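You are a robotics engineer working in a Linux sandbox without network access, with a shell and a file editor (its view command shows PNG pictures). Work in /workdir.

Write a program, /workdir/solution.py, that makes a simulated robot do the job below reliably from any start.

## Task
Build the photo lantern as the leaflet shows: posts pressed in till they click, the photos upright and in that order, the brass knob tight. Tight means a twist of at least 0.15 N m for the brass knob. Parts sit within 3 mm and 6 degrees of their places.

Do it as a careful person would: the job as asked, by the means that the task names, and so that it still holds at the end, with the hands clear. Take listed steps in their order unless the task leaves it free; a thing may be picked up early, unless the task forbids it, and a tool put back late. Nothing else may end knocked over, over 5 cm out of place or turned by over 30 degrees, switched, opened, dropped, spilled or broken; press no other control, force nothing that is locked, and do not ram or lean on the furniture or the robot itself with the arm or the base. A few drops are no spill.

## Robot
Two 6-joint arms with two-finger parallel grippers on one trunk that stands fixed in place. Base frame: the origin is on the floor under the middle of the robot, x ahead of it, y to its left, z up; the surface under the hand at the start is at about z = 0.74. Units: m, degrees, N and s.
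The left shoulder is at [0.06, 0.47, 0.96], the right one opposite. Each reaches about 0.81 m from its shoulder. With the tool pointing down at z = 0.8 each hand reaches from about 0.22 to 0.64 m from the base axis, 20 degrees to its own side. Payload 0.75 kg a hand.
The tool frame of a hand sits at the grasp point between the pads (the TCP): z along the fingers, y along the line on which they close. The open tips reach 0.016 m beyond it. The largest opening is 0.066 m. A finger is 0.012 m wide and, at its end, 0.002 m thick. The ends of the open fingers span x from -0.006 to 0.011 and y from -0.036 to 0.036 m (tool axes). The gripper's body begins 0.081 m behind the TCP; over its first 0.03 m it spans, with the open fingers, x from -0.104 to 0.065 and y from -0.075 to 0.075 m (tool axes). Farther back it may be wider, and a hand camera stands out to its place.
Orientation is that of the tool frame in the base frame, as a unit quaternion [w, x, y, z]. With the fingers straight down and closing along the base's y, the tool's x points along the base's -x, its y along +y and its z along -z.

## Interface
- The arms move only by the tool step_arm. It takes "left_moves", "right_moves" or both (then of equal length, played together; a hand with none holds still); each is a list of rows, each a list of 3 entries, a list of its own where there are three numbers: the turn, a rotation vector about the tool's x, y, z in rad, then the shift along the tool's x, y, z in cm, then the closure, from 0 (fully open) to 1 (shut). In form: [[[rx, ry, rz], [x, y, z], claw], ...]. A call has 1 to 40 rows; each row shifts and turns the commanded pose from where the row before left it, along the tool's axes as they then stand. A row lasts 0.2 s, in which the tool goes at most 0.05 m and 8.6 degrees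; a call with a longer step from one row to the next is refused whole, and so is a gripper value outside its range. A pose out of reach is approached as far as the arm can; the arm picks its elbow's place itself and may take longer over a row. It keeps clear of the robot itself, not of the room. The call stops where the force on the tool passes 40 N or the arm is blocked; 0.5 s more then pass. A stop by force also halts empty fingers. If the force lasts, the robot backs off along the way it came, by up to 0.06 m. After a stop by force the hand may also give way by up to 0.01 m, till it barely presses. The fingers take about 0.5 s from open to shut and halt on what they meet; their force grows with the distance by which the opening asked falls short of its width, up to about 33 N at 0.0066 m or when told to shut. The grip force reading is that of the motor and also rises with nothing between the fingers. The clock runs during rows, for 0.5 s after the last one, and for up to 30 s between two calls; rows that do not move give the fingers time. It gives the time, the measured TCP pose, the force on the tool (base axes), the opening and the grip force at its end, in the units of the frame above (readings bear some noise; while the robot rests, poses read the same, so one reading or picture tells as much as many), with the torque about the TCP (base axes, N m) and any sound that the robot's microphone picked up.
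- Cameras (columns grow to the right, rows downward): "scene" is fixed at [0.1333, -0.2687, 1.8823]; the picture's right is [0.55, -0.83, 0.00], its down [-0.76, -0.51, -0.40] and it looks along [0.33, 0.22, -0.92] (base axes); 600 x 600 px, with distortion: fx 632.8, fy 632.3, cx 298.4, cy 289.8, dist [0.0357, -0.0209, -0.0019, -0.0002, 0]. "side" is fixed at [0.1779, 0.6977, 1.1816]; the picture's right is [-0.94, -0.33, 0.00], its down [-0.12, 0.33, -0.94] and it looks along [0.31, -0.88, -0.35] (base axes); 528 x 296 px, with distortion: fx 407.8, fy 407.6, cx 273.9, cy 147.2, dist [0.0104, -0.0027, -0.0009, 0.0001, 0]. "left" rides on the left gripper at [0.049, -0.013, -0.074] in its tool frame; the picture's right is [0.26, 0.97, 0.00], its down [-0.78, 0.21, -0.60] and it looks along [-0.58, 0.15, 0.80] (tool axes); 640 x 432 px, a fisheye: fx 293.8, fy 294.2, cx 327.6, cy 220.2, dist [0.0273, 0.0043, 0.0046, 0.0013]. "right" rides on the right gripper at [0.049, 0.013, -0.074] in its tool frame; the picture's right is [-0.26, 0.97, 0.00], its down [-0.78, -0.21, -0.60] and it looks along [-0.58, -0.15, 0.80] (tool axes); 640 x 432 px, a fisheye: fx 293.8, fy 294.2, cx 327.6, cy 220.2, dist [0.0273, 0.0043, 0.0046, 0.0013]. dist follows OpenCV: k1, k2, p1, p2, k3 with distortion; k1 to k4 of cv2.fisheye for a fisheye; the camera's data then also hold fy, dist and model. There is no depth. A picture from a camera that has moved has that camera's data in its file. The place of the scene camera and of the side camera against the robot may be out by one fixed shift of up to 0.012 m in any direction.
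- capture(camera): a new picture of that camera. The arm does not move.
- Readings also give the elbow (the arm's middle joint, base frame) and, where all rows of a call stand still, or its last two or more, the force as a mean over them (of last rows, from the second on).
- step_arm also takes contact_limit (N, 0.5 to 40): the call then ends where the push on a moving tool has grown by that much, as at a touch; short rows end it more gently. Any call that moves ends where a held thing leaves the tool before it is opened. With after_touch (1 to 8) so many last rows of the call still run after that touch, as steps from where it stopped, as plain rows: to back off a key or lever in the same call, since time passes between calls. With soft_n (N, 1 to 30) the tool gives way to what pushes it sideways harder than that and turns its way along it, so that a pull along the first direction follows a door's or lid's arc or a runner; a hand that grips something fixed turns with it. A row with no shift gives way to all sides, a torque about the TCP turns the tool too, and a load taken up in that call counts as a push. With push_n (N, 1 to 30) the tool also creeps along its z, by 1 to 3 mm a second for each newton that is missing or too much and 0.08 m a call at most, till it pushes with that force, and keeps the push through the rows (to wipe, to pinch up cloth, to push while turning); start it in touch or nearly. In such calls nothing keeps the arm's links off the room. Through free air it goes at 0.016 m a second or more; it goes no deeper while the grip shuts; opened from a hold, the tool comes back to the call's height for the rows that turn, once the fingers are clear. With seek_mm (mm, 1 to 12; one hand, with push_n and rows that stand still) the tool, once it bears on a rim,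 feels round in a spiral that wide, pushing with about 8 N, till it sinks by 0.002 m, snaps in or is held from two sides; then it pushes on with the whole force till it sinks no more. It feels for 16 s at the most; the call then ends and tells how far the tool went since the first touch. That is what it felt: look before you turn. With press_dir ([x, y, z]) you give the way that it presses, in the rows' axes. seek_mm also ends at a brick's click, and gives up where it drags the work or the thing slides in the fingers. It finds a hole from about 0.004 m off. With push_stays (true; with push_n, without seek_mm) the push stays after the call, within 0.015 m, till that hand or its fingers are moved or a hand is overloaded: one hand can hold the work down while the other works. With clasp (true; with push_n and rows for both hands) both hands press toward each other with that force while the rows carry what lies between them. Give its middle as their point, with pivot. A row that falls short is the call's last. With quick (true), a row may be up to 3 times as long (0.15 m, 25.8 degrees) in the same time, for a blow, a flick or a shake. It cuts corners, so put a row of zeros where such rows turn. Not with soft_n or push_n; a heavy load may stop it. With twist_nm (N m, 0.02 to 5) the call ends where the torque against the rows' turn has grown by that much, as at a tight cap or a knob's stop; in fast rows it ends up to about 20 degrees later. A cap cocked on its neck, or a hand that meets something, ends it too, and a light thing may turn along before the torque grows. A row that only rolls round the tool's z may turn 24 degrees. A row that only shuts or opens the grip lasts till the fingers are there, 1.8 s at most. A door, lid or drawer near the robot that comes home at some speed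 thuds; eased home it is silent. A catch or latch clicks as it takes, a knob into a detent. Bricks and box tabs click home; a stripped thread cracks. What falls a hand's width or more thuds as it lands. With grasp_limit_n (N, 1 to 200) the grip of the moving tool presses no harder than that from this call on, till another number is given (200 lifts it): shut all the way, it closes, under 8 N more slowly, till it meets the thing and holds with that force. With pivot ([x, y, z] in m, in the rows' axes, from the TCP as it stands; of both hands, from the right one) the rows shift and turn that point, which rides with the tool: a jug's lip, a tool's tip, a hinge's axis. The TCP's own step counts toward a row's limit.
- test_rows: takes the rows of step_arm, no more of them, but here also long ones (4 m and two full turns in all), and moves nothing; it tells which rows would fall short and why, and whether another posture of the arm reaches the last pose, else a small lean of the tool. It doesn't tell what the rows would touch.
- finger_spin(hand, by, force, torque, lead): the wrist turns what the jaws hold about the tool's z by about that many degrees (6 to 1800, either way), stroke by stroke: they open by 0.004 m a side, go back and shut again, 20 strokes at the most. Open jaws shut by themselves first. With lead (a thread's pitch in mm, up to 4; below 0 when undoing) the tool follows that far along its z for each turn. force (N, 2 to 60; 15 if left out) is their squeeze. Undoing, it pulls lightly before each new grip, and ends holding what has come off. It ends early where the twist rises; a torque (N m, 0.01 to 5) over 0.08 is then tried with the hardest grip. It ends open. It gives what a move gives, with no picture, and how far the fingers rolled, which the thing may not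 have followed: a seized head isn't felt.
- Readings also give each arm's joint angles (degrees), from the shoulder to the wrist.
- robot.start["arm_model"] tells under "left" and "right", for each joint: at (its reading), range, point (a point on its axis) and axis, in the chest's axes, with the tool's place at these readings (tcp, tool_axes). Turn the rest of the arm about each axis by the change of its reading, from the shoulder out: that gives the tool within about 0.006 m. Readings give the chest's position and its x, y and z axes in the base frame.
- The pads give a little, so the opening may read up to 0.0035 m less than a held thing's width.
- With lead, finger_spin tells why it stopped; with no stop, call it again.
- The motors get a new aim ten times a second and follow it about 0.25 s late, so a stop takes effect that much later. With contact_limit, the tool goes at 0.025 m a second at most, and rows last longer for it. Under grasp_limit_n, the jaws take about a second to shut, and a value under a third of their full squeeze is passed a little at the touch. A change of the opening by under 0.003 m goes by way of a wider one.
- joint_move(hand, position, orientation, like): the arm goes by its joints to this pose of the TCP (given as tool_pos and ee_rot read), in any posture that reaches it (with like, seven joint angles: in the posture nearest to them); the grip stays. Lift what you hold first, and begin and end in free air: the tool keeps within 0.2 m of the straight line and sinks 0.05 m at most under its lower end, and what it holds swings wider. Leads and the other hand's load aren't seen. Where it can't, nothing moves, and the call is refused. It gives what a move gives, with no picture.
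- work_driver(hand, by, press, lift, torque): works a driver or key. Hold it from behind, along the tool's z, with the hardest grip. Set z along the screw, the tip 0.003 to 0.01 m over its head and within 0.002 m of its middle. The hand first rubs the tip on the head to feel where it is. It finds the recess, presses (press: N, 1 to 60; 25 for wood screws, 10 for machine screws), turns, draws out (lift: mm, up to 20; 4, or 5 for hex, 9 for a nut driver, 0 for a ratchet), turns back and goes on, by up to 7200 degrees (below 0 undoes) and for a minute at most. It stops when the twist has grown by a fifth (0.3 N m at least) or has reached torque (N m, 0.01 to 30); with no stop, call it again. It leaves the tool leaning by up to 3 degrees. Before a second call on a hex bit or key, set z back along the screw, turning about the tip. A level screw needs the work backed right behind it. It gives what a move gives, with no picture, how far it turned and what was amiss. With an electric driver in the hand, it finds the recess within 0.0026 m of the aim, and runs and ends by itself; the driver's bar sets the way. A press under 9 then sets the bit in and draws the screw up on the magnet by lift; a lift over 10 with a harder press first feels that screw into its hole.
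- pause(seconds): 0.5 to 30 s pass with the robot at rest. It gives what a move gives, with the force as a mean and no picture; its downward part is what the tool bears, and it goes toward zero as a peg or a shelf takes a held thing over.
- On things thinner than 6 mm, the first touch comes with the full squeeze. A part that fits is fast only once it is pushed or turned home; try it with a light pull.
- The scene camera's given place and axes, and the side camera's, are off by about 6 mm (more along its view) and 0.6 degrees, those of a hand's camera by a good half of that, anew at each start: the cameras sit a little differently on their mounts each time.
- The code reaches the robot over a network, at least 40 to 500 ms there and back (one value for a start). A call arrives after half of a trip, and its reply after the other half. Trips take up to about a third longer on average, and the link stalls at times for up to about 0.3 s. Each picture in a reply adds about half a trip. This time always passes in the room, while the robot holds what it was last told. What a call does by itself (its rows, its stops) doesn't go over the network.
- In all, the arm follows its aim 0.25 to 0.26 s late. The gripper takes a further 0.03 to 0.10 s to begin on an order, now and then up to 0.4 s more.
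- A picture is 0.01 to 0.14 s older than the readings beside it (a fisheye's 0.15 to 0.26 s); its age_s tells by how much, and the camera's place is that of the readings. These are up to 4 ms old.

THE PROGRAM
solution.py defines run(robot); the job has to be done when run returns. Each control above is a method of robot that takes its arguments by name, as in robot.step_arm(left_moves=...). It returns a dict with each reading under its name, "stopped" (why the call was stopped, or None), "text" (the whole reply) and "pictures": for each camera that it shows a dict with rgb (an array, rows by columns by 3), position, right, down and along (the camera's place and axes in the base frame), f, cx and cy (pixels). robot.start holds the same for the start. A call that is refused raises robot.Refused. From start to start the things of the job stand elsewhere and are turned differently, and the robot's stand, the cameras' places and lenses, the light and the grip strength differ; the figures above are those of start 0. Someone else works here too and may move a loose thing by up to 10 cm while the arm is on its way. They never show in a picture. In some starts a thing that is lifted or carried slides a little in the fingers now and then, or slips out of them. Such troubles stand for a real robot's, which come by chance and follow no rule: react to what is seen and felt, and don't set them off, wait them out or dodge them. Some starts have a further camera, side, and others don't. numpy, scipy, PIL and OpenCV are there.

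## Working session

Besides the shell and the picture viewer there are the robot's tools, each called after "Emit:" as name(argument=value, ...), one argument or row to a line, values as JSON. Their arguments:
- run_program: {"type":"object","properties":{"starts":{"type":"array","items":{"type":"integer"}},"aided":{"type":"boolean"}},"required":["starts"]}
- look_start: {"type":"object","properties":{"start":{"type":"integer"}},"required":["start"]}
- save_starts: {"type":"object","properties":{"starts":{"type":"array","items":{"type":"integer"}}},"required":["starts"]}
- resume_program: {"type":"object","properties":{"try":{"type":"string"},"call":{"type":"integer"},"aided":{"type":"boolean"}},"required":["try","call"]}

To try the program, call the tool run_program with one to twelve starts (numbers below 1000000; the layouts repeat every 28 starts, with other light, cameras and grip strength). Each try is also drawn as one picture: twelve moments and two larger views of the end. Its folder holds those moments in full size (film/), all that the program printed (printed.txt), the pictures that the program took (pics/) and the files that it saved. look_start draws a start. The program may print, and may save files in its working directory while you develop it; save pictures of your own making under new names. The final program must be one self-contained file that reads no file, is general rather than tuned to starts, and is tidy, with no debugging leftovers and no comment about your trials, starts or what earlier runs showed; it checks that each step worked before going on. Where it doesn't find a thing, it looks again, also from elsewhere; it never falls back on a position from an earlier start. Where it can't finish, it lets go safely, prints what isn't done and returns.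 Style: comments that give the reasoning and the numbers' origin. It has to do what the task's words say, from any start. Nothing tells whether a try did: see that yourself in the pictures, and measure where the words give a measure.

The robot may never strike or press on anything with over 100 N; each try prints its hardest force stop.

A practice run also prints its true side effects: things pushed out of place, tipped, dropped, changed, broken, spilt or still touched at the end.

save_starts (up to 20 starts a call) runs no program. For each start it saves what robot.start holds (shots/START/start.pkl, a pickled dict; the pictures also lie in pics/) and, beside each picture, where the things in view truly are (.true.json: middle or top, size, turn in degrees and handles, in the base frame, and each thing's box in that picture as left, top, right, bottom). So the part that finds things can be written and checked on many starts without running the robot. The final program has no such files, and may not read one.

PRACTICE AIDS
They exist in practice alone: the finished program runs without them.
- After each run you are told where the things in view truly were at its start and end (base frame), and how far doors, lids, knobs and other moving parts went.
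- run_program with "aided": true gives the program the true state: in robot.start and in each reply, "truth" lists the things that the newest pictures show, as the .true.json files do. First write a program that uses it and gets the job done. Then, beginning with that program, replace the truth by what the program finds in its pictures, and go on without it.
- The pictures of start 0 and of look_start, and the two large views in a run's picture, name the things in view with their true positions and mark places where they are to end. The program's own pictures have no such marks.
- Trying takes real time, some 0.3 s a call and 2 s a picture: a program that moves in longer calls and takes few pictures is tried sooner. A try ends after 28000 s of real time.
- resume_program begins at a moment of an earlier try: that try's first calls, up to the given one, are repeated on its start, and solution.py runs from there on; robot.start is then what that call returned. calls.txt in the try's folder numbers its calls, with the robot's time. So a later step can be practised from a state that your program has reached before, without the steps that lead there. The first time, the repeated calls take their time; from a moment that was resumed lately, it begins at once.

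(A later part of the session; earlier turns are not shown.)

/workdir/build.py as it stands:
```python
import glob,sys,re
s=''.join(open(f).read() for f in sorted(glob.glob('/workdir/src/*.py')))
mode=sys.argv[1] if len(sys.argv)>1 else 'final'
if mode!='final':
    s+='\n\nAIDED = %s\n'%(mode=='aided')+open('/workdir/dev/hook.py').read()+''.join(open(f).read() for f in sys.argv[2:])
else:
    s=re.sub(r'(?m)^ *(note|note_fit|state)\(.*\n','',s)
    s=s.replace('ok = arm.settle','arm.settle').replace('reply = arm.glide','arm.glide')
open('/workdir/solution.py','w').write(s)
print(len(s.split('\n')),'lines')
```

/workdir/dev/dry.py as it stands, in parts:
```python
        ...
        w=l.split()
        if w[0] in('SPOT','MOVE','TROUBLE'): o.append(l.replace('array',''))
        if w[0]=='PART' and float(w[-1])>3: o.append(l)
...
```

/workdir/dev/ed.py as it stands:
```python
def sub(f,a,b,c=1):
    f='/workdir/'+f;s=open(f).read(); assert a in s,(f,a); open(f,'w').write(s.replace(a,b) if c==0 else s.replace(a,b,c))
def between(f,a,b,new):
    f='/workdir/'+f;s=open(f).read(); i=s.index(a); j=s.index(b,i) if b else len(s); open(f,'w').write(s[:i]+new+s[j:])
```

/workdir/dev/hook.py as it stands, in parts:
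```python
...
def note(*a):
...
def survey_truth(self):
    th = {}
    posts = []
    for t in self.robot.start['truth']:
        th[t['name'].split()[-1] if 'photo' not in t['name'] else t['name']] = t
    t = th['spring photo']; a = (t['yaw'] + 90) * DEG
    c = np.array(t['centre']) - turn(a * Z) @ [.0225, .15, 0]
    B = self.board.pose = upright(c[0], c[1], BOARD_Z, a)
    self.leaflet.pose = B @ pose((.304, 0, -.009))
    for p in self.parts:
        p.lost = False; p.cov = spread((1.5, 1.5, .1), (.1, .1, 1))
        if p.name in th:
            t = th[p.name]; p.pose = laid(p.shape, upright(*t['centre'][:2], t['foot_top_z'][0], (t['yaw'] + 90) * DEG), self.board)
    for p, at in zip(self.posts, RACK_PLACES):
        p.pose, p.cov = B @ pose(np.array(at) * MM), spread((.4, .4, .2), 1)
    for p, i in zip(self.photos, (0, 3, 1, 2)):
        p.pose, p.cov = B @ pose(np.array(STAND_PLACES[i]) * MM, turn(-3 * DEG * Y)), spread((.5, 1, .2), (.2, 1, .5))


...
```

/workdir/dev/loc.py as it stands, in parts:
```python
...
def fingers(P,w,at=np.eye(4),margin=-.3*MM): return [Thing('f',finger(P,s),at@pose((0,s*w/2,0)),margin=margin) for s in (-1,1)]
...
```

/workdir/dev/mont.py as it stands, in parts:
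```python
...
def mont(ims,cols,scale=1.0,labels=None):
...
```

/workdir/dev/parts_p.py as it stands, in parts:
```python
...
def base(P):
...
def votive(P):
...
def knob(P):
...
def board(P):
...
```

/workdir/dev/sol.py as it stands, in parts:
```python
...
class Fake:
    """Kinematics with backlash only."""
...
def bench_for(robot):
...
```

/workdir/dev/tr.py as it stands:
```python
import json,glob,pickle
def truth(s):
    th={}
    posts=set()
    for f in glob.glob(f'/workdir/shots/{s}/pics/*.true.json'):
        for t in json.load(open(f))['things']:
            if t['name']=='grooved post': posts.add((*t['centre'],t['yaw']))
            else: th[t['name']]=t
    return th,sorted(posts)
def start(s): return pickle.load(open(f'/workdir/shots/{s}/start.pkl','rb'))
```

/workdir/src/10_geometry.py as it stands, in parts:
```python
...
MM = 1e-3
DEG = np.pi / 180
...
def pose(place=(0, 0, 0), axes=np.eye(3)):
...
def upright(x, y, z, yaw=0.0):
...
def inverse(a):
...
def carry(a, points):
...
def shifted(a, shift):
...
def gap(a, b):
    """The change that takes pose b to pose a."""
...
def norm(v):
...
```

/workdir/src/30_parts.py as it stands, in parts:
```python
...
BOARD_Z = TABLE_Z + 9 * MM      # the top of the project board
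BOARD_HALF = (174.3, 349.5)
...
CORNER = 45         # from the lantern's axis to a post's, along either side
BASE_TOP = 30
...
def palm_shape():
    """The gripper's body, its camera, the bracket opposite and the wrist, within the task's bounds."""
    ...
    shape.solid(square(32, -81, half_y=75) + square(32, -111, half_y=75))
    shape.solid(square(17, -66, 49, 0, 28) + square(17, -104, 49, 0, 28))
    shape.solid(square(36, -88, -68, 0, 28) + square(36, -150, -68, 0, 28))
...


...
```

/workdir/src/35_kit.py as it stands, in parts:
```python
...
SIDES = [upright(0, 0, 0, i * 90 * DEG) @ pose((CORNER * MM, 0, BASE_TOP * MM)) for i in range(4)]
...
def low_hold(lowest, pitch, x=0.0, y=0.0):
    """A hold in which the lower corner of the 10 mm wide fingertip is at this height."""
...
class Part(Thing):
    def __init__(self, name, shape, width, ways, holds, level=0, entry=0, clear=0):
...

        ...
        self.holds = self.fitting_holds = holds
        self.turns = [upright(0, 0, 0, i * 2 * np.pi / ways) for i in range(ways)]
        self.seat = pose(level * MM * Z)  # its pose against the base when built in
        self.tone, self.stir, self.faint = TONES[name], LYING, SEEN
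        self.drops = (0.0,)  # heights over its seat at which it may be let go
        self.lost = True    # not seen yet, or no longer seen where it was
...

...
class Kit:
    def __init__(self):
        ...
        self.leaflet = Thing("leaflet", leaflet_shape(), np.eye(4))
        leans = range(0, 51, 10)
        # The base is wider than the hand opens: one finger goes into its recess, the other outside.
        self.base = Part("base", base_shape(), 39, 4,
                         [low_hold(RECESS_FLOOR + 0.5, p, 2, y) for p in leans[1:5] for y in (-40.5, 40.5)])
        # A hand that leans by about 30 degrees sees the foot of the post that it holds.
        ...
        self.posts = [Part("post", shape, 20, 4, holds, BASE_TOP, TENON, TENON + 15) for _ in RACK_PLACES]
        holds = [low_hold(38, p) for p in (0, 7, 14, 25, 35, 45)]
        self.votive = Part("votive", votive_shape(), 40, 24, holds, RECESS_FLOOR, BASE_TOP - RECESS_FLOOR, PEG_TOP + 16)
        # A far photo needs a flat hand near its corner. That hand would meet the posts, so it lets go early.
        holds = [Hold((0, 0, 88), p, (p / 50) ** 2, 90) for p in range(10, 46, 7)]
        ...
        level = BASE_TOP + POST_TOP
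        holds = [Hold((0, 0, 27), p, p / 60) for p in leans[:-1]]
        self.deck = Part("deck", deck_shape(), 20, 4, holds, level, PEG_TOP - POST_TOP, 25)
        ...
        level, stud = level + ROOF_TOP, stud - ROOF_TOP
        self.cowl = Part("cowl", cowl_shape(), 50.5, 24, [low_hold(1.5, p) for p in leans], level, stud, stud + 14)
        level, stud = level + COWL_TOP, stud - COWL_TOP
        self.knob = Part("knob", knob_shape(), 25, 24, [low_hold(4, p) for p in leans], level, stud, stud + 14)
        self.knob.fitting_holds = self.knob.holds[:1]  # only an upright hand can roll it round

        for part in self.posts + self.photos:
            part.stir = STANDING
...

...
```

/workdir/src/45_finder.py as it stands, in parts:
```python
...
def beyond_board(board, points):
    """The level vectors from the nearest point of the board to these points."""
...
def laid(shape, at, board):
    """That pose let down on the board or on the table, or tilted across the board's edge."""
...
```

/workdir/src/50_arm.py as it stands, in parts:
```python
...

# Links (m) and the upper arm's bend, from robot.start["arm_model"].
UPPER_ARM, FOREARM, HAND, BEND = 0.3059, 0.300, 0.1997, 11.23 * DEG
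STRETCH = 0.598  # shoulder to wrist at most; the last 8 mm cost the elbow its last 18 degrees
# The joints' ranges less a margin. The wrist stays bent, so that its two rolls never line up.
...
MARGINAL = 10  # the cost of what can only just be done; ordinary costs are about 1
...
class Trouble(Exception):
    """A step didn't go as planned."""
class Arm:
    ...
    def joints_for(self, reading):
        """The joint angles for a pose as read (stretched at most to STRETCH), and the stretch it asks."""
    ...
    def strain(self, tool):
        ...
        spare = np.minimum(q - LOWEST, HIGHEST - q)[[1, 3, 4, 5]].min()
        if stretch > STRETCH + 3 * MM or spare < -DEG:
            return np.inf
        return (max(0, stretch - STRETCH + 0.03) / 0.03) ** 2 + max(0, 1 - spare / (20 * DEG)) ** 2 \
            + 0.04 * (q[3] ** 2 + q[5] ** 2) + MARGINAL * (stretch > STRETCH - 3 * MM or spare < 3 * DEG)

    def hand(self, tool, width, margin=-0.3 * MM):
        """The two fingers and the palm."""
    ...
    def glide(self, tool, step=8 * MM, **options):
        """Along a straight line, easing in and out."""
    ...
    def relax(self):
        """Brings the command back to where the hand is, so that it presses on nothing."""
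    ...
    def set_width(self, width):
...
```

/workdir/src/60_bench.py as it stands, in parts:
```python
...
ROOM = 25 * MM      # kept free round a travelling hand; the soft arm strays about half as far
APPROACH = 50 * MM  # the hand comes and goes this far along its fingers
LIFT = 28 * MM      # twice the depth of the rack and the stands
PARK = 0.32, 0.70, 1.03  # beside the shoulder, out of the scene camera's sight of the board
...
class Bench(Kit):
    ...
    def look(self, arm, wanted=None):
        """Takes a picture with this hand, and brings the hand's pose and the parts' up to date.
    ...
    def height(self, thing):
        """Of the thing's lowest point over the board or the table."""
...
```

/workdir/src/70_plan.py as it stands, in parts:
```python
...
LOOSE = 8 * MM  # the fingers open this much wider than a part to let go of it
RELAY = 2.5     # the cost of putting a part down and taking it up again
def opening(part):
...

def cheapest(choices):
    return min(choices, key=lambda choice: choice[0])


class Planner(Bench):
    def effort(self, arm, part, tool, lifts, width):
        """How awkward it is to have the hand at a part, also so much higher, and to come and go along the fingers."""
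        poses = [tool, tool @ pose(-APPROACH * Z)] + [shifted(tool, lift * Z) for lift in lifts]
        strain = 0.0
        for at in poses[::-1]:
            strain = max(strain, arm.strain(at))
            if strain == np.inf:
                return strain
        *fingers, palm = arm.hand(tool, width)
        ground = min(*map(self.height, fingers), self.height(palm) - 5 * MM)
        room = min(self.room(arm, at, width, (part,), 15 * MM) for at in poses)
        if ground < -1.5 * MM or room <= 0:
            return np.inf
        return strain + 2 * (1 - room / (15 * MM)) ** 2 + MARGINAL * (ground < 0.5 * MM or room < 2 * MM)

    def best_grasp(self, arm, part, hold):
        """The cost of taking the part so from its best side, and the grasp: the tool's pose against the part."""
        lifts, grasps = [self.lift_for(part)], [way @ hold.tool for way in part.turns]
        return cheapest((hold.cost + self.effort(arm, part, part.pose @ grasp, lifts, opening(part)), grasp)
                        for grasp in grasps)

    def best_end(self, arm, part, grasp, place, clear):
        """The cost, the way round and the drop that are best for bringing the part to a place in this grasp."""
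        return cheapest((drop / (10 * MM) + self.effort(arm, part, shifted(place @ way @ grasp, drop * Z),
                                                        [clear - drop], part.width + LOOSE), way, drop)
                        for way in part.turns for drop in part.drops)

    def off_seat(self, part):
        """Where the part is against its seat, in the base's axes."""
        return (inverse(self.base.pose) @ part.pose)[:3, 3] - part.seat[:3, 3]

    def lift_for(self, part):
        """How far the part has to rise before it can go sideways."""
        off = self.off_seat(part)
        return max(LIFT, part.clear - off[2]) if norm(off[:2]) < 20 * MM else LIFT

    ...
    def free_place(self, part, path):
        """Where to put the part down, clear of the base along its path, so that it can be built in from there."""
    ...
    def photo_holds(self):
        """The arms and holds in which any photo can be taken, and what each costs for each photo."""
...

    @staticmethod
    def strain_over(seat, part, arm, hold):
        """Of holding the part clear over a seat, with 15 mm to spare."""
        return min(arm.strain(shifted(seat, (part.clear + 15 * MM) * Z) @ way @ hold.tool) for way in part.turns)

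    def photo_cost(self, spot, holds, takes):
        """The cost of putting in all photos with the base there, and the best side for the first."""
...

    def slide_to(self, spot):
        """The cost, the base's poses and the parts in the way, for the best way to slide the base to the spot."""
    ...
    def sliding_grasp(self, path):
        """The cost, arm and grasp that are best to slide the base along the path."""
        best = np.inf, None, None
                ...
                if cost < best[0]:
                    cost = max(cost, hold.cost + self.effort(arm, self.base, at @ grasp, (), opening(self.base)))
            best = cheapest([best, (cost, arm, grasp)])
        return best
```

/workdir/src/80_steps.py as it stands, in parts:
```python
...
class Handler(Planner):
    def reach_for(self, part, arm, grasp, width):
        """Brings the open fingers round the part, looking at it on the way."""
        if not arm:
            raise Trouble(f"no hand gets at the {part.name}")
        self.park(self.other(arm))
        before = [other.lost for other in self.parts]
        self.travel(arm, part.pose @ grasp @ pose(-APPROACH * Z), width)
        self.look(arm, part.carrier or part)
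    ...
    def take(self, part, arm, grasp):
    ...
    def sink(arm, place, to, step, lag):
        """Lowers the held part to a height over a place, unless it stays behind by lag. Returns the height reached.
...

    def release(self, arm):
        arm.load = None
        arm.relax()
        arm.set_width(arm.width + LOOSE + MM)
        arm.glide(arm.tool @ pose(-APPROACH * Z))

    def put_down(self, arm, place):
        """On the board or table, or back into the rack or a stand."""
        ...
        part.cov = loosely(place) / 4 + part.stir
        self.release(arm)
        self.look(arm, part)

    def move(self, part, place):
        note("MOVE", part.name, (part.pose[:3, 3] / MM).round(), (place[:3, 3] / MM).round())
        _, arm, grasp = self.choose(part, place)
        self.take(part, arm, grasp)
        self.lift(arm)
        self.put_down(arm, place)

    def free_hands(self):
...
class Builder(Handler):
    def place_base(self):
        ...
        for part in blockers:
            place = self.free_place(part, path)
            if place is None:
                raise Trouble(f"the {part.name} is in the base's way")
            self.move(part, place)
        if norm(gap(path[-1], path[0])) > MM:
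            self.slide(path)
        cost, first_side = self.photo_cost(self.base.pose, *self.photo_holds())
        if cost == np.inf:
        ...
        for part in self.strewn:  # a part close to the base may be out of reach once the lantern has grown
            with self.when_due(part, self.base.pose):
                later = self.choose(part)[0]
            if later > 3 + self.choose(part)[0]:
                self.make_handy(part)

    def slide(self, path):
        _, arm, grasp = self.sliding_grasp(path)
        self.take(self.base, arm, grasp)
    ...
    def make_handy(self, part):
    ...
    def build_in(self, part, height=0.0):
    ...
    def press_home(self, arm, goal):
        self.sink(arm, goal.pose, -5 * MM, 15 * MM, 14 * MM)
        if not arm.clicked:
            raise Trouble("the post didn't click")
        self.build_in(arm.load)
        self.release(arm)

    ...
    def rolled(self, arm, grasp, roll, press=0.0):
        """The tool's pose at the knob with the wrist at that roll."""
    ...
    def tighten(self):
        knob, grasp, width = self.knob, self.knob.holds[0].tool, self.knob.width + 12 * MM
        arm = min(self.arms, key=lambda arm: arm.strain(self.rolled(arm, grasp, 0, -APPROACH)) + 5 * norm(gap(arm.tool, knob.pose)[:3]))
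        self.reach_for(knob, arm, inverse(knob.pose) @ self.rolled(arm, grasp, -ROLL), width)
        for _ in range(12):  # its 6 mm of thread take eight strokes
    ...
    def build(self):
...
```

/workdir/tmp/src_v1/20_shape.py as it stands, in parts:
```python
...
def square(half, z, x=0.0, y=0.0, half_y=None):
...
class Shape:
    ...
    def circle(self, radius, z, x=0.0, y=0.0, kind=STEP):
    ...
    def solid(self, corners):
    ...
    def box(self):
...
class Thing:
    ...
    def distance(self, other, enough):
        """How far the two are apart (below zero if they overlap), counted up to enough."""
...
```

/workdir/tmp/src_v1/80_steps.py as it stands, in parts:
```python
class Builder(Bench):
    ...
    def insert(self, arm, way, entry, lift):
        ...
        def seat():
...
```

```bash
cd /workdir/dev && export OMP_NUM_THREADS=1 && cat > lay.py <<'EOF'
from sol import *
def plan_img(b,S=520):
    im=np.full((330,660,3),255,np.uint8)
    P=lambda p:np.c_[330-p[:,1]*S,410-p[:,0]*S].round().astype(np.int32)
    cv2.polylines(im,[P(carry(b.board.pose,np.array(square(BOARD_HALF[0],0,half_y=BOARD_HALF[1]))*MM))],True,(200,160,120))
    col={'votive':(200,0,200),'knob':(0,0,255),'cowl':(0,180,220),'roof':(80,80,80),'base':(30,60,120),'deck':(60,120,180)}
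    for t in [b.board,b.leaflet,*b.parts]:
        for s in t.shape.solids: cv2.polylines(im,[cv2.convexHull(P(carry(t.pose,s.corners)))],True,col.get(t.name,(0,140,0)),2 if t.name in('knob','votive') else 1)
    for a in b.arms: cv2.circle(im,tuple(P(a.shoulder[None])[0].tolist()),int(.593*S),(180,180,180))
    return im
if __name__=='__main__':
  ims=[]
  for n in map(int,sys.argv[1:]):
    b=bench_for(Fake(n));survey_truth(b);ims.append(plan_img(b))
    for p in (b.votive,b.knob):
        print(n,p.name,(p.pose[:3,3]/MM).round(),[(a.side[0],[round(float(b.best_grasp(a,p,h)[0]),1) for h in p.holds]) for a in b.arms])
  cv2.imwrite('/workdir/tmp/a.png',mont(ims,2,1,sys.argv[1:]))
EOF
python3 lay.py 13 18 22 23 26 27 1 11
```

```text
13 votive [399. -28. 749.] [('r', [0.1, 0.1, 0.2, 0.4, 0.7, 0.9]), ('l', [inf, 0.7, 0.3, 0.4, 0.7, 0.9])]
13 knob [336. -33. 749.] [('r', [0.0, 0.2, 0.3, 0.6, 0.9, 1.1]), ('l', [0.6, 0.3, 0.4, 0.6, 0.8, 1.1])]
18 votive [624.  21. 749.] [('r', [inf, inf, inf, inf, inf, inf]), ('l', [inf, inf, inf, inf, inf, inf])]
18 knob [ 476. -359.  749.] [('r', [0.0, 0.2, 0.4, 0.7, 0.9, 1.1]), ('l', [inf, inf, inf, inf, inf, inf])]
22 votive [539. 156. 749.] [('r', [inf, inf, inf, inf, inf, inf]), ('l', [0.5, 0.2, 0.8, inf, inf, inf])]
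22 knob [ 442. -193.  749.] [('r', [0.0, 0.2, 0.4, 0.6, 0.9, 1.1]), ('l', [inf, inf, inf, inf, inf, inf])]
23 votive [324. -78. 749.] [('r', [0.0, 0.1, 0.2, 0.5, 0.8, 1.0]), ('l', [inf, 1.1, 0.4, 0.4, 0.6, 0.9])]
23 knob [ 671. -230.  740.] [('r', [inf, inf, inf, inf, inf, inf]), ('l', [inf, inf, inf, inf, inf, inf])]
26 votive [302.  72. 749.] [('r', [11.8, 0.4, 0.3, 0.4, 0.7, 0.9]), ('l', [0.0, 0.1, 0.2, 0.5, 0.8, 1.0])]
26 knob [ 669. -252.  740.] [('r', [inf, inf, 13.2, 12.9, 12.5, 12.7]), ('l', [inf, inf, inf, inf, inf, inf])]
27 votive [417.  56. 749.] [('r', [inf, inf, 1.3, 0.5, 0.6, 0.9]), ('l', [0.0, 0.1, 0.2, 0.4, 0.7, 0.9])]
27 knob [ 527. -112.  749.] [('r', [11.8, 1.2, 0.4, 0.6, 1.0, 1.5]), ('l', [inf, inf, inf, inf, inf, inf])]
1 votive [ 477. -267.  749.] [('r', [0.0, 0.1, 0.2, 0.5, 0.8, 1.0]), ('l', [inf, inf, inf, inf, inf, inf])]
1 knob [ 482. -123.  749.] [('r', [0.1, 0.2, 0.3, 0.6, 0.9, 1.7]), ('l', [inf, inf, inf, inf, inf, 11.9])]
11 votive [ 321. -106.  749.] [('r', [0.0, 0.1, 0.2, 0.5, 0.8, 1.0]), ('l', [inf, inf, 1.1, 0.5, 0.6, 0.9])]
11 knob [ 487. -343.  749.] [('r', [0.0, 0.2, 0.4, 0.7, 0.9, 1.1]), ('l', [inf, inf, inf, inf, inf, inf])]
```

View /workdir/tmp/a.png

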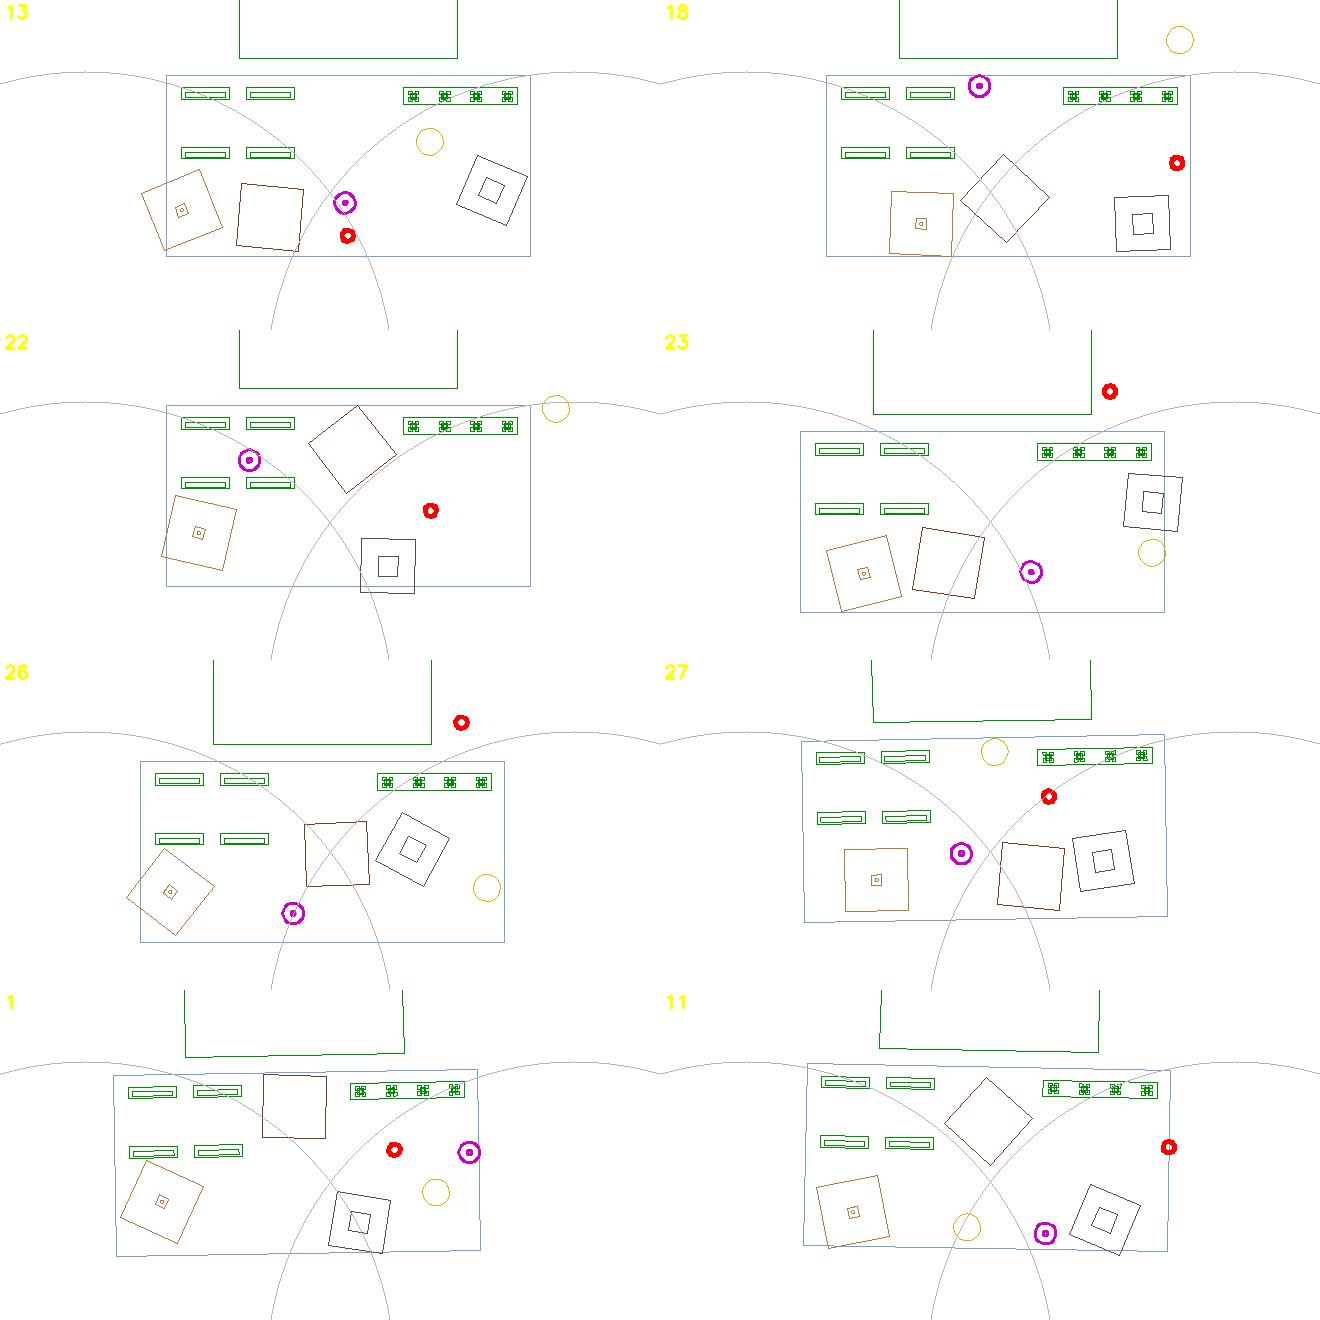

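```bash
cd /workdir/dev && export OMP_NUM_THREADS=1 && python3 - <<'EOF'
from sol import *
r=Fake(4);b=bench_for(r);survey_truth(b)
for p in b.parts: p.pose=np.eye(4)
b.base.pose=B=upright(.36,-.02,BOARD_Z)
for p,c in zip(b.posts,square(CORNER,BASE_TOP)): p.pose=B@pose(np.array(c)*MM)
v=b.votive;v.pose=B@v.seat
for z,x in ((38,0),(40,0),(38,3)):
 for p in (0,7,14,20,25):
    o=[]
    for w in v.turns[:4]:
        t=v.pose@w@low_hold(z,p,x).tool
        o.append([int(min(m.distance(q,.02) for q in b.posts)/MM) for m in b.left.hand(t,.048)])
    print(z,x,p,o)
EOF
python3 mont.py ../tmp/a.png 3 1 $(ls ../runs/010_start4/film/* | sed -n '5p;6p;11p'); ls ../runs/010_start4/film
```

```text
38 0 0 [[1, 1, 13], [-3, -1, 4], [-2, -2, 4], [0, 0, 4]]
38 0 7 [[3, 3, 7], [0, -2, 1], [-1, -2, 0], [0, 0, 0]]
38 0 14 [[-3, -3, 7], [4, -5, 0], [1, -2, -5], [0, 0, -5]]
38 0 20 [[-5, -5, 7], [0, -6, -2], [7, -2, -7], [1, 1, -9]]
38 0 25 [[-7, -7, 7], [-3, -6, -1], [6, -1, -8], [2, 2, -11]]
40 0 0 [[2, 2, 14], [-3, -1, 6], [-2, -2, 6], [0, 0, 6]]
40 0 7 [[3, 3, 9], [1, -2, 2], [-1, -2, 0], [0, 0, 2]]
40 0 14 [[-3, -3, 7], [4, -6, 0], [1, -2, -3], [0, 0, -3]]
40 0 20 [[-4, -4, 7], [0, -6, -1], [7, -1, -7], [1, 1, -7]]
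40 0 25 [[-7, -7, 7], [-2, -6, -1], [6, -1, -7], [2, 2, -9]]
38 3 0 [[1, 1, 13], [-4, 1, 4], [-2, 0, 4], [0, 0, 4]]
38 3 7 [[5, 5, 7], [0, -3, 1], [-1, -2, 0], [0, 0, 0]]
38 3 14 [[-1, -1, 7], [4, -3, 0], [0, -2, -5], [0, 0, -6]]
38 3 20 [[-4, -4, 7], [1, -6, -3], [5, -2, -9], [0, 0, -10]]
38 3 25 [[-6, -7, 7], [0, -6, -2], [7, -2, -10], [1, 1, -12]]
00_0s.png
01_39s.png
02_64s.png
03_97s.png
04_149s.png
05_189s.png
06_267s.png
07_333s.png
08_460s.png
09_630s.png
10_698s.png
11_824s.png
```

```bash
cd /workdir && export OMP_NUM_THREADS=1 && python3 - <<'EOF'
import sys; sys.path.insert(0,'dev')
from ed import *
between('src/70_plan.py','def cheapest(choices)','    def slide_to','''def cheapest(choices):
    return min(choices, key=lambda choice: choice[0])


def routes(takes, ends):
    """What a part's way costs: direct, with a change of hold, and from one hand to the other by way of the board.

    takes and ends are the costs at its two ends, by arm and hold.
    """
    return (takes + ends).min(), (takes.min(1) + ends.min(1)).min() + RELAY, takes.min() + ends.min() + 2.5 * RELAY


def facing(arm, part, at, grasp):
    """The part's ways round at that pose; first those in which the hand leans toward its shoulder."""
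    toward = (arm.shoulder - at[:3, 3]) * (1, 1, 0)
    return part.turns[np.argsort(-(at @ part.turns @ grasp)[:, :3, 0] @ toward)]


class Planner(Bench):
    def effort(self, arm, part, tool, lift, width, limit=np.inf):
        """How awkward it is to have the hand at a part, also so much higher, and to come and go along the fingers."""
        poses, strain = (shifted(tool, lift * Z), tool, tool @ pose(-part.approach * Z)), 0.0
        for at in poses:
            strain = max(strain, arm.strain(at))
            if strain >= limit:
                return np.inf
        *fingers, palm = arm.hand(tool, width)
        ground = min(*map(self.height, fingers), self.height(palm) - 5 * MM)
        room = min(self.room(arm, at, width, (part,), 15 * MM) for at in poses)
        if ground < -1.5 * MM or room <= 0:
            return np.inf
        return strain + 2 * (1 - room / (15 * MM)) ** 2 + MARGINAL * (ground < 0.5 * MM or room < 2 * MM)

    def best_grasp(self, arm, part, hold):
        """The cost of taking the part so from its best side, and the grasp: the tool's pose against the part."""
        best, lift = (np.inf, None), self.lift_for(part)
        for grasp in facing(arm, part, part.pose, hold.tool) @ hold.tool:
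            best = cheapest([best, (self.effort(arm, part, part.pose @ grasp, lift, opening(part), best[0]), grasp)])
        return best[0] + hold.cost, best[1]

    def best_end(self, arm, part, grasp, place, clear):
        """The cost, the way round and the drop that are best for bringing the part to a place in this grasp."""
        best = np.inf, None, None
        for drop, way in itertools.product(part.drops, facing(arm, part, place, grasp)):
            cost = self.effort(arm, part, shifted(place @ way @ grasp, drop * Z), clear - drop, part.width + LOOSE, best[0])
            best = cheapest([best, (cost + drop / (10 * MM), way, drop)])
        return best

    def off_seat(self, part):
        """Where the part is against its seat, in the base's axes."""
        return (inverse(self.base.pose) @ part.pose)[:3, 3] - part.seat[:3, 3]

    def lift_for(self, part):
        """How far the part has to rise before it can go sideways."""
        off = self.off_seat(part)
        return max(LIFT, part.clear - off[2]) if norm(off[:2]) < 20 * MM else LIFT

    # -- Tables of costs, by arm and hold

    def table(self, part, cost):
        return np.array([[cost(arm, hold) for hold in part.holds] for arm in self.arms])

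    def takes(self, part):
        return self.table(part, lambda arm, hold: self.best_grasp(arm, part, hold)[0])

    def ends(self, part, place=None):
        """For putting the part down at a place, or else for building it in."""
        at, clear = (self.base.pose @ part.seat, part.clear) if place is None else (place, LIFT)
        return self.table(part, lambda arm, hold: self.best_end(arm, part, hold.tool, at, clear)[0]
                          if place is not None or hold in part.fitting_holds else np.inf)

    def rough(self, part, at, holds):
        """A quick estimate that counts only the reach."""
        return self.table(part, lambda arm, hold: arm.strain(at @ facing(arm, part, at, hold.tool)[0] @ hold.tool)
                          if hold in holds else np.inf)

    def rough_ends(self, part, seat):
        return self.rough(part, shifted(seat, (part.clear + 20 * MM) * Z), part.fitting_holds)

    def choose(self, part, costs):
        """The arm and grasp for the cheapest entry."""
        if costs.min() == np.inf:
            raise Trouble(f"no hand can bring the {part.name} there")
        i, j = np.unravel_index(costs.argmin(), costs.shape)
        return self.arms[i], self.best_grasp(self.arms[i], part, part.holds[j])[1]

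    @contextlib.contextmanager
    def when_due(self, part, spot=np.eye(4)):
        """Imagines the bench at this part's turn, with the lantern at that spot (or out of the way)."""
        kept = [other.own for other in self.parts]
        for earlier in self.parts[:self.parts.index(part)]:
            earlier.pose = spot @ earlier.seat
        try:
            yield
        finally:
            for other, own in zip(self.parts, kept):
                other.own = own

    def free_places(self, part, path):
        """Where the part could lie, clear of the base along its path, and the room round it there.

        These are on the board, or in line with it near its ends, where parts of the kit may lie anyway.
        """
        others = [self.board, self.leaflet, *(other for other in self.parts if other is not part)]
        others += [self.base.at(at) for at in path]
        half = part.shape.box[1][0] + 8 * MM
        for x, y in itertools.product(np.arange(-0.15, 0.151, 0.025), np.arange(-0.5, 0.501, 0.025)):
            if abs(x) + half < BOARD_HALF[0] * MM and abs(abs(y) - BOARD_HALF[1] * MM) > half:
                at = laid(part.shape, self.board.pose @ pose((x, y, 0)), self.board)
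                room = min(part.at(at).distance(other, 40 * MM) for other in others)
                if room > 15 * MM:
                    yield at, room

    def best_place(self, part, path):
        """The free place from which the part is best built in, with the lantern at the path's end."""
        takes = self.takes(part)
        with self.when_due(part, path[-1]):
            ends = self.ends(part)
        guesses = []
        for at, room in self.free_places(part, path):
            there = self.rough(part, shifted(at, part.approach * Z), part.holds)
            extra = 2 * norm(gap(at, part.pose)[:2]) - room / (40 * MM)
            guesses.append(((takes + there).min() + min(routes(there, ends)[:2]) + extra, extra, at))
        best = np.inf, None
        for guess, cost, at in sorted(guesses, key=lambda guess: guess[0])[:50]:
            if guess + 0.7 < best[0]:
                cost += (takes + self.ends(part, at)).min()
                if cost < best[0]:
                    with self.when_due(part, path[-1]):
                        part.pose = at
                        best = cheapest([best, (cost + min(routes(self.takes(part), ends)[:2]), at)])
        return best[1]

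    # -- Where to build. Both hands reach over the lantern only in a small patch in front of the robot.

    def takes_when_due(self, parts):
        takes = {}
        for part in parts:
            with self.when_due(part):
                takes[part] = self.takes(part)
        return takes

    def photo_cost(self, spot, takes):
        """The cost of putting in all photos with the base there, and the best side for the first."""
        ends = [self.rough_ends(self.photos[0], spot @ side) for side in SIDES]
        return min((sum((takes[photo] + ends[(first + i) % 4]).min() for i, photo in enumerate(self.photos)), first)
                   for first in range(4))

    def spots(self):
        """Costs and poses of the spots on the board to build at, the best first."""
        takes = self.takes_when_due(self.photos + self.strewn)

        @functools.cache
        def other_cost(x, y):
            return sum(min(routes(np.minimum(takes[part], 3 * MARGINAL), self.rough_ends(part, upright(x, y, BOARD_Z) @ part.seat)))
                       for part in self.strewn)

        nearest = max(0.32, self.board.pose[0, 3] - (BOARD_HALF[0] - 71) * MM)
        places = itertools.product(nearest + np.arange(4) * 0.012, np.arange(-0.072, 0.073, 0.012), np.arange(-42, 43, 7))
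        spots = []
        for spot in (self.base.pose, *(upright(x, y, BOARD_Z, yaw * DEG) for x, y, yaw in places)):
            cost = other_cost(*spot[:2, 3]) + (spot is not self.base.pose)
            if cost < np.inf and norm(beyond_board(self.board, carry(spot, np.array(square(56, 0)) * MM))).max() == 0:
                spots.append((cost + self.photo_cost(spot, takes)[0], spot))
        return sorted(spots, key=lambda spot: spot[0])

''')
sub('src/70_plan.py','''at @ grasp, (), opening(self.base)))
            best = cheapest([best, (cost, arm, grasp)])
        return best
''','''at @ grasp, 0, opening(self.base)))
            best = cheapest([best, (cost, arm, grasp)])
        if best[0] == np.inf:
            raise Trouble("no hand can slide the base")
        return best[1:]
''')
sub('src/70_plan.py','"""The cost, arm and grasp that are best to slide','"""The arm and grasp that are best to slide')
sub('src/35_kit.py','self.turns = [upright(0, 0, 0, i * 2 * np.pi / ways) for i in range(ways)]','self.turns = np.array([upright(0, 0, 0, i * 2 * np.pi / ways) for i in range(ways)])')
sub('src/35_kit.py','''        self.drops = (0.0,)  #''','''        self.approach = 50 * MM  # the hand comes and goes this far along its fingers
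        self.drops = (0.0,)  #''')
sub('src/35_kit.py','''        holds = [low_hold(38, p) for p in (0, 7, 14, 25, 35, 45)]
''','''        holds = [low_hold(39, 5, 1)] + [low_hold(33, p) for p in (0, 15, 30, 42, 54, 64)]
''')
sub('src/35_kit.py','''        # A far photo''','''        self.votive.fitting_holds = holds[:1]  # only so do the fingers pass between the posts
        # A far photo''')
sub('src/35_kit.py','''can roll it round
''','''can roll it round
        self.knob.approach = 33 * MM  # up there, every millimetre of reach counts
''')
sub('src/60_bench.py','''APPROACH = 50 * MM  # the hand comes and goes this far along its fingers
''','')
f='src/80_steps.py'
sub(f,'''        if not arm:
            raise Trouble(f"no hand gets at the {part.name}")
''','')
sub(f,'grasp @ pose(-APPROACH * Z)','grasp @ pose(-part.approach * Z)',0)
sub(f,'''    def release(self, arm):
        arm.load = None
        arm.relax()
        arm.set_width(arm.width + LOOSE + MM)
        arm.glide(arm.tool @ pose(-APPROACH * Z))''','''    @staticmethod
    def release(part, arm):
        arm.load = None
        arm.relax()
        arm.set_width(part.width + LOOSE)
        arm.glide(arm.tool @ pose(-part.approach * Z))''')
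sub(f,'''        self.release(arm)
        self.look(arm, part)

    def move(self, part, place):
        note("MOVE", part.name, (part.pose[:3, 3] / MM).round(), (place[:3, 3] / MM).round())
        _, arm, grasp = self.choose(part, place)
        self.take(part, arm, grasp)
        self.lift(arm)
        self.put_down(arm, place)
''','''        self.release(part, arm)
        self.look(arm, part)

    def put_aside(self, part, path):
        """Moves the part to a handier place, off the base's path. Returns whether there is one."""
        place = self.best_place(part, path)
        if place is not None:
            note("MOVE", part.name, (part.pose[:3, 3] / MM).round(), (place[:3, 3] / MM).round())
            arm, grasp = self.choose(part, self.takes(part) + self.ends(part, place))
            self.take(part, arm, grasp)
            self.lift(arm)
            self.put_down(arm, place)
        return place is not None
''')
sub(f,'arm.glide(arm.tool @ pose(-APPROACH * Z))','arm.glide(arm.tool @ pose(-45 * MM * Z))')
sub(f,'''            place = self.free_place(part, path)
            if place is None:
                raise Trouble(f"the {part.name} is in the base's way")
            self.move(part, place)
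''','''            if not self.put_aside(part, path):
                raise Trouble(f"the {part.name} is in the base's way")
''')
sub(f,'*self.photo_holds())','self.takes_when_due(self.photos))')
sub(f,'''                later = self.choose(part)[0]
            if later > 3 + self.choose(part)[0]:
                self.make_handy(part)
''','''                later = self.takes(part).min()
            if later > RELAY + self.takes(part).min():
                self.put_aside(part, [self.base.pose])
''')
sub(f,'_, arm, grasp = self.sliding_grasp','arm, grasp = self.sliding_grasp')
between(f,'''        self.release(arm)
        self.look(arm, self.base)''','''        self.take(part, arm, grasp)
        self.lift(arm)
        goal''','''        self.release(self.base, arm)
        self.look(arm, self.base)

    def fit(self, part):
        takes, ends = self.takes(part), self.ends(part)
        for _ in range(2 * (part in self.strewn)):
            if np.argmin(routes(takes, ends)) and self.put_aside(part, [self.base.pose]):
                takes = self.takes(part)
        arm, grasp = self.choose(part, takes + ends)
        note("PART", part.name, round((takes + ends).min(), 2))
''')
sub(f,'''        self.sink(arm, goal.pose, -5 * MM, 15 * MM, 14 * MM)
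''','''        post = arm.load
        self.sink(arm, goal.pose, -5 * MM, 15 * MM, 14 * MM)
''')
sub(f,'''        self.build_in(arm.load)
        self.release(arm)''','''        self.build_in(post)
        self.release(post, arm)''')
sub(f,'''        self.release(arm)
        self.look(arm, part)''','''        self.release(part, arm)
        self.look(arm, part)''')
sub(f,'self.release(arm)','self.release(knob, arm)',0)
sub(f,'''        arm = min(self.arms, key=lambda arm: arm.strain(self.rolled(arm, grasp, 0, -APPROACH)) + 5 * norm(gap(arm.tool, knob.pose)[:3]))
''','''        arm, _ = self.choose(knob, self.ends(knob))
''')
EOF
grep -n APPROACH src/*; cat > dev/dryall.sh <<'EOF'
cd /workdir/dev; export OMP_NUM_THREADS=1
A=""; B=""; i=0; for s in "$@"; do if [ $((i%2)) = 0 ]; then A="$A $s"; else B="$B $s"; fi; i=$((i+1)); done
python3 dry.py $A > ../tmp/d0.txt 2>&1 & python3 dry.py $B > ../tmp/d1.txt 2>&1; wait
cat ../tmp/d0.txt ../tmp/d1.txt | grep -v "^The l\|^Not done\|^fit" | cut -c1-400 | sed 's/  */ /g; s/ 749\.//g'
EOF
bash dev/dryall.sh 13 18 22 23 26 27 1 11 15 24 10 6 20 4
```

```text
Traceback (most recent call last):
 File "/workdir/dev/dry.py", line 23, in <module>
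 LOG.clear();r=Fake(n);t0=time.time();b=bench_for(r);b.build()
 ~~~~~~~^^
 File "/workdir/src/80_steps.py", line 340, in build
 while steps and self.persist(*steps[0]):
 ~~~~~~~~~~~~^^^^^^^^^^^
 File "/workdir/src/80_steps.py", line 327, in persist
 step()
 ~~~~^^
 File "/workdir/src/80_steps.py", line 216, in fit
 self.press_home(arm, goal)
 ~~~~~~~~~~~~~~~^^^^^^^^^^^
 File "/workdir/dev/dry.py", line 18, in ph
 s.sink(arm,goal.pose,.001,.015,.01);s.build_in(arm.load);s.release(arm)
 ~~~~~~~~~^^^^^
TypeError: Handler.release() missing 1 required positional argument: 'arm'
Traceback (most recent call last):
 File "/workdir/dev/dry.py", line 23, in <module>
 LOG.clear();r=Fake(n);t0=time.time();b=bench_for(r);b.build()
 ~~~~~~~^^
 File "/workdir/src/80_steps.py", line 340, in build
 while steps and self.persist(*steps[0]):
 ~~~~~~~~~~~~^^^^^^^^^^^
 File "/workdir/src/80_steps.py", line 327, in persist
 step()
 ~~~~^^
 File "/workdir/src/80_steps.py", line 216, in fit
 self.press_home(arm, goal)
 ~~~~~~~~~~~~~~~^^^^^^^^^^^
 File "/workdir/dev/dry.py", line 18, in ph
 s.sink(arm,goal.pose,.001,.015,.01);s.build_in(arm.load);s.release(arm)
 ~~~~~~~~~^^^^^
TypeError: Handler.release() missing 1 required positional argument: 'arm'
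```

```bash
cd /workdir && sed -i 's/s.build_in(arm.load);s.release(arm)/p=arm.load;s.build_in(p);s.release(p,arm)/' dev/dry.py && bash dev/dryall.sh 13 18 22 23 26 27 1 11 15 24 10 6 20 4
```

```text
13 t 492 cpu 26 SPOT 6.09 (([371., 116.]), -5, [])
22 t 601 cpu 64 SPOT 13.26 (([366., 48.]), 14, ['roof']) | MOVE roof [ 335. -111.] [ 369. -310.] | MOVE knob [ 442. -193.] [ 320. -160.] | MOVE knob [ 320. -160.] [320. 190.] | travel left 0.27 0.1 -0.0047 44 [0.03 0.02] | travel left 0.27 0.1 -0.0076 38 [0.02 0.03]
26 t 523 cpu 34 SPOT 6.94 (([320., -24.]), -7, []) | MOVE knob [ 669. -252. 740.] [ 469. -110.]
1 t 545 cpu 28 SPOT 7.18 (([354., -24.]), -14, ['roof']) | MOVE roof [342. -56.] [ 365. -362. 740.]
15 t 544 cpu 39 SPOT 4.8 (([320., 48.]), -7, ['knob']) | MOVE knob [312. 60.] [369. 190.]
10 t 519 cpu 34 SPOT 7.63 (([320., -36.]), 7, []) | MOVE votive [561. 11.] [ 344. -160.]
20 t 491 cpu 23 SPOT 9.34 (([366., -36.]), -7, []) | PART white photo 7.63 | BRING white photo 2.45 0.02
18 t 521 cpu 25 SPOT 20.88 (([366., -36.]), -14, []) | MOVE votive [624. 21.] [ 520. -110.]
23 t 562 cpu 41 SPOT 9.29 (([320., -24.]), -14, ['votive']) | MOVE votive [324. -78.] [ 320. -160.] | MOVE knob [ 671. -230. 740.] [ 469. -110.]
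27 t 194 cpu 68 SPOT 21.63 (([362., -36.]), -14, []) | MOVE votive [417. 56.] [338. 109.] | MOVE votive [339. 109.] [338. 109.] | TROUBLE 97 fit the votive no hand can bring the votive there
11 t 591 cpu 30 SPOT 10.25 (([364., -24.]), -14, ['cowl', 'votive']) | MOVE cowl [333. 45.] [549. 405. 740.] | MOVE votive [ 321. -106.] [ 489. -169.]
24 t 550 cpu 24 SPOT 9.66 (([366., -24.]), -14, ['roof']) | MOVE roof [362. -91.] [ 369. -360. 740.]
6 t 541 cpu 38 SPOT 7.38 (([320., 24.]), -7, []) | MOVE knob [562. 8.] [294. 165.]
4 t 491 cpu 21 SPOT 6.61 (([362., -24.]), -14, [])
```

```bash
cd /workdir && export OMP_NUM_THREADS=1 && python3 - <<'EOF'
import sys; sys.path.insert(0,'dev')
from ed import *
between('src/70_plan.py','''        best = np.inf, None
        for guess, cost, at in sorted''','    # -- Where to build','''        best, tried = (np.inf, None), [part.pose]
        for guess, cost, at in sorted(guesses, key=lambda guess: guess[0]):
            if guess + 0.7 < best[0] and min(norm(at[:2, 3] - other[:2, 3]) for other in tried) > 30 * MM:
                tried.append(at)
                cost += (takes + self.ends(part, at)).min()
                if cost < best[0]:
                    with self.when_due(part, path[-1]):
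                        part.pose = at
                        best = cheapest([best, (cost + min(routes(self.takes(part), ends)[:2]), at)])
        note("   place cost", round(best[0], 1), len(tried))
        return best[1]

''')
between('src/70_plan.py','''        takes = self.takes_when_due(self.photos + self.strewn)''','''        nearest =''','''        post = self.posts[0]
        takes = self.takes_when_due([post, *self.photos, *self.strewn])
        note("TAKES", {p.name[:3]: round(float(t.min()), 1) for p, t in takes.items() if t.min() > 2})

        @functools.cache
        def other_cost(x, y):
            middle = upright(x, y, BOARD_Z)
            corners = carry(middle, np.array(square(CORNER, BASE_TOP)) * MM)
            cost = max((takes[post] + self.rough_ends(post, pose(corner))).min() for corner in corners)
            for part in self.strewn:  # one that is out of reach for now mustn't rule out every spot
                cost += min(routes(np.minimum(takes[part], 3 * MARGINAL), self.rough_ends(part, middle @ part.seat)))
            return cost

''')
between('src/80_steps.py','''            with self.when_due(part, self.base.pose):
                later''','''                self.put_aside(part, [self.base.pose])''','''            with self.when_due(part, self.base.pose):
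                later, ends = self.takes(part), self.ends(part)
            if min(routes(later, ends)) > routes(self.takes(part), ends)[1] + 1:
''')
sub('dev/dry.py',"if w[0] in('SPOT','MOVE','TROUBLE')","if w[0] in('SPOT','MOVE','TROUBLE') or (w[0]=='TAKES' and w[1]!='{}') or (w[0]=='place' and float(w[2])>5)")
EOF
timeout 570 bash dev/dryall.sh 27 18 13 22 0 2 3 5 7 8 9 12 14 16 17 19 21 25
```

```text
27 t 528 cpu 28 TAKES {'cow': 12.1} | SPOT 21.89 (([362., -36.]), -14, []) | MOVE votive [417. 56.] [ 519. -187.] | PART cowl 12.75
13 t 551 cpu 32 SPOT 9.56 (([366., 60.]), 14, ['knob']) | MOVE knob [336. -33.] [520. 340. 740.] | MOVE votive [399. -28.] [369. 165.]
0 t 534 cpu 29 SPOT 5.87 (([366., -48.]), -14, []) | MOVE knob [ 390. -153.] [ 494. -135.]
3 t 536 cpu 30 SPOT 8.11 (([366., -36.]), -14, ['knob']) | MOVE knob [313. -81.] [ 320. -160.]
7 t 506 cpu 33 SPOT 3.21 (([320., -24.]), -14, [])
9 t 498 cpu 27 SPOT 5.66 (([366., -36.]), -14, [])
14 t 529 cpu 30 SPOT 8.04 (([366., -24.]), -14, []) | MOVE knob [468. -60.] [ 494. -135.] | travel right 0.27 0.1 -0.0052 21 [0.03 0.02]
17 t 547 cpu 34 SPOT 10.65 (([366., -36.]), -14, ['knob', 'votive']) | MOVE knob [339. -91.] [ 469. -210.] | MOVE votive [ 418. -118.] [ 369. -160.]
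21 t 551 cpu 31 SPOT 10.31 (([359., -36.]), -14, ['roof', 'knob']) | MOVE roof [340. 29.] [ 483. -233.] | MOVE knob [ 426. -100.] [ 431. -357.]
18 t 521 cpu 26 TAKES {'vot': 12.2} | SPOT 21.02 (([366., -36.]), -14, []) | place cost 13.1 3 | MOVE votive [624. 21.] [ 520. -110.]
22 t 606 cpu 45 SPOT 13.75 (([366., 48.]), 14, ['roof']) | MOVE roof [ 335. -111.] [ 369. -310.] | MOVE knob [ 442. -193.] [ 320. -160.] | MOVE knob [ 320. -160.] [344. 190.] | travel left 0.27 0.1 -0.0047 44 [0.03 0.02] | travel left 0.27 0.1 -0.0076 38 [0.02 0.03]
2 t 549 cpu 33 SPOT 10.05 (([356., -24.]), -7, ['cowl', 'votive']) | MOVE cowl [387. -37.] [ 331. -189.] | MOVE votive [300. -82.] [ 330. -289.]
5 t 571 cpu 32 SPOT 8.33 (([368., -36.]), -14, ['roof']) | MOVE roof [475. -98.] [ 522. -461. 740.] | MOVE knob [ 321. -142.] [ 496. -136.]
8 t 555 cpu 27 SPOT 9.24 (([366., -24.]), -14, ['roof']) | MOVE roof [339. -91.] [ 494. -235.]
12 t 557 cpu 39 SPOT 6.13 (([320., -12.]), -21, ['knob']) | MOVE knob [340. -64.] [ 444. -260.]
16 t 501 cpu 34 SPOT 2.99 (([320., -24.]), -21, [])
19 t 592 cpu 45 SPOT 8.18 (([320., -24.]), -14, ['deck', 'cowl']) | MOVE deck [339. 140.] [321. 171.] | MOVE cowl [276. -30.] [ 414. -181.] | MOVE knob [ 268. -113.] [441. -81.]
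25 t 557 cpu 41 SPOT 7.82 (([320., 24.]), -14, ['cowl', 'knob']) | MOVE cowl [343. 77.] [344. 190.] | MOVE knob [283. -10.] [494. 390. 740.]
```

```bash
cd /workdir && export OMP_NUM_THREADS=1 && python3 - <<'EOF'
import sys; sys.path.insert(0,'dev')
from ed import *
sub('src/30_parts.py','''    shape.solid(square(17, -66, 49, 0, 28) + square(17, -104, 49, 0, 28))''','''    shape.solid(square(15, -66, 47, 0, 28) + square(17, -81, 49, 0, 28) + square(17, -104, 49, 0, 28))''')
sub('src/35_kit.py','leans = range(0, 51, 10)','leans = 0, 10, 20, 30, 40, 48, 55  # flatter still, and the hand\'s camera would touch the board')
sub('src/35_kit.py','for p in leans[:-1]]','for p in leans]',0)
sub('src/35_kit.py','for p in leans[1:5] for y','for p in leans[1:] for y')
sub('src/35_kit.py','low_hold(33, p) for p in (0, 15, 30, 42, 54, 64)','low_hold(34, p) for p in (0, 15, 30, 45, 60, 72)')
sub('src/35_kit.py','low_hold(1.5, p)','low_hold(1.8, p)')
sub('src/50_arm.py','''STRETCH = 0.598  # shoulder to wrist at most; the last 8 mm cost the elbow its last 18 degrees''','''STRETCH = 0.603  # shoulder to wrist at most, which leaves the elbow bent by 11 degrees''')
sub('src/50_arm.py','''        if stretch > STRETCH + 3 * MM or spare < -DEG:
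            return np.inf
        return (max(0, stretch - STRETCH + 0.03) / 0.03) ** 2 +''','''        if stretch > STRETCH + MM or spare < -DEG:
            return np.inf
        return (max(0, stretch - STRETCH + 0.035) / 0.03) ** 2 +''')
sub('src/50_arm.py','(stretch > STRETCH - 3 * MM or','(stretch > STRETCH - 6 * MM or')
EOF
cd dev; python3 - <<'EOF'
from sol import *
for n,name in((18,'votive'),(27,'cowl'),(18,'cowl')):
    r=Fake(n);b=bench_for(r);survey_truth(b);p=getattr(b,name)
    print(b.takes_when_due([p])[p],[round(a.joints_for(p.pose@facing(a,p,p.pose,p.holds[-1].tool)[0]@p.holds[-1].tool)[1],3) for a in b.arms])
print(r.start['arm_model']['right']['range'])
for n in range(28,40): print(np.subtract(tr.truth(n)[0]['spring photo']['centre'],tr.truth(n-28)[0]['spring photo']['centre'])*1000,end='')
EOF
cd ..; python3 build.py dev
```

```text
[[  inf   inf   inf   inf   inf 12.09 12.74]
 [  inf   inf   inf   inf   inf   inf   inf]] [np.float64(0.554), np.float64(0.529)]
[[  inf   inf   inf   inf   inf 11.95 22.17]
 [  inf   inf   inf   inf   inf 11.92 22.08]] [np.float64(0.552), np.float64(0.561)]
[[  inf   inf   inf  0.9   1.01  1.84 12.98]
 [  inf   inf   inf   inf   inf   inf   inf]] [np.float64(0.494), np.float64(0.889)]
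[[-175.0, 175.0], [-104.0, 70.0], [0.0, 0.0], [2.0, 178.0], [-175.0, 175.0], [-105.0, 126.0], [-175.0, 175.0]]
[0. 0. 0.][0. 0. 0.][0. 0. 0.][0. 0. 0.][0. 0. 0.][ 0. -1.  0.][0. 0. 0.][0. 0. 0.][0. 0. 0.][0. 0. 0.][0. 0. 0.][0. 0. 0.]2186 lines
```

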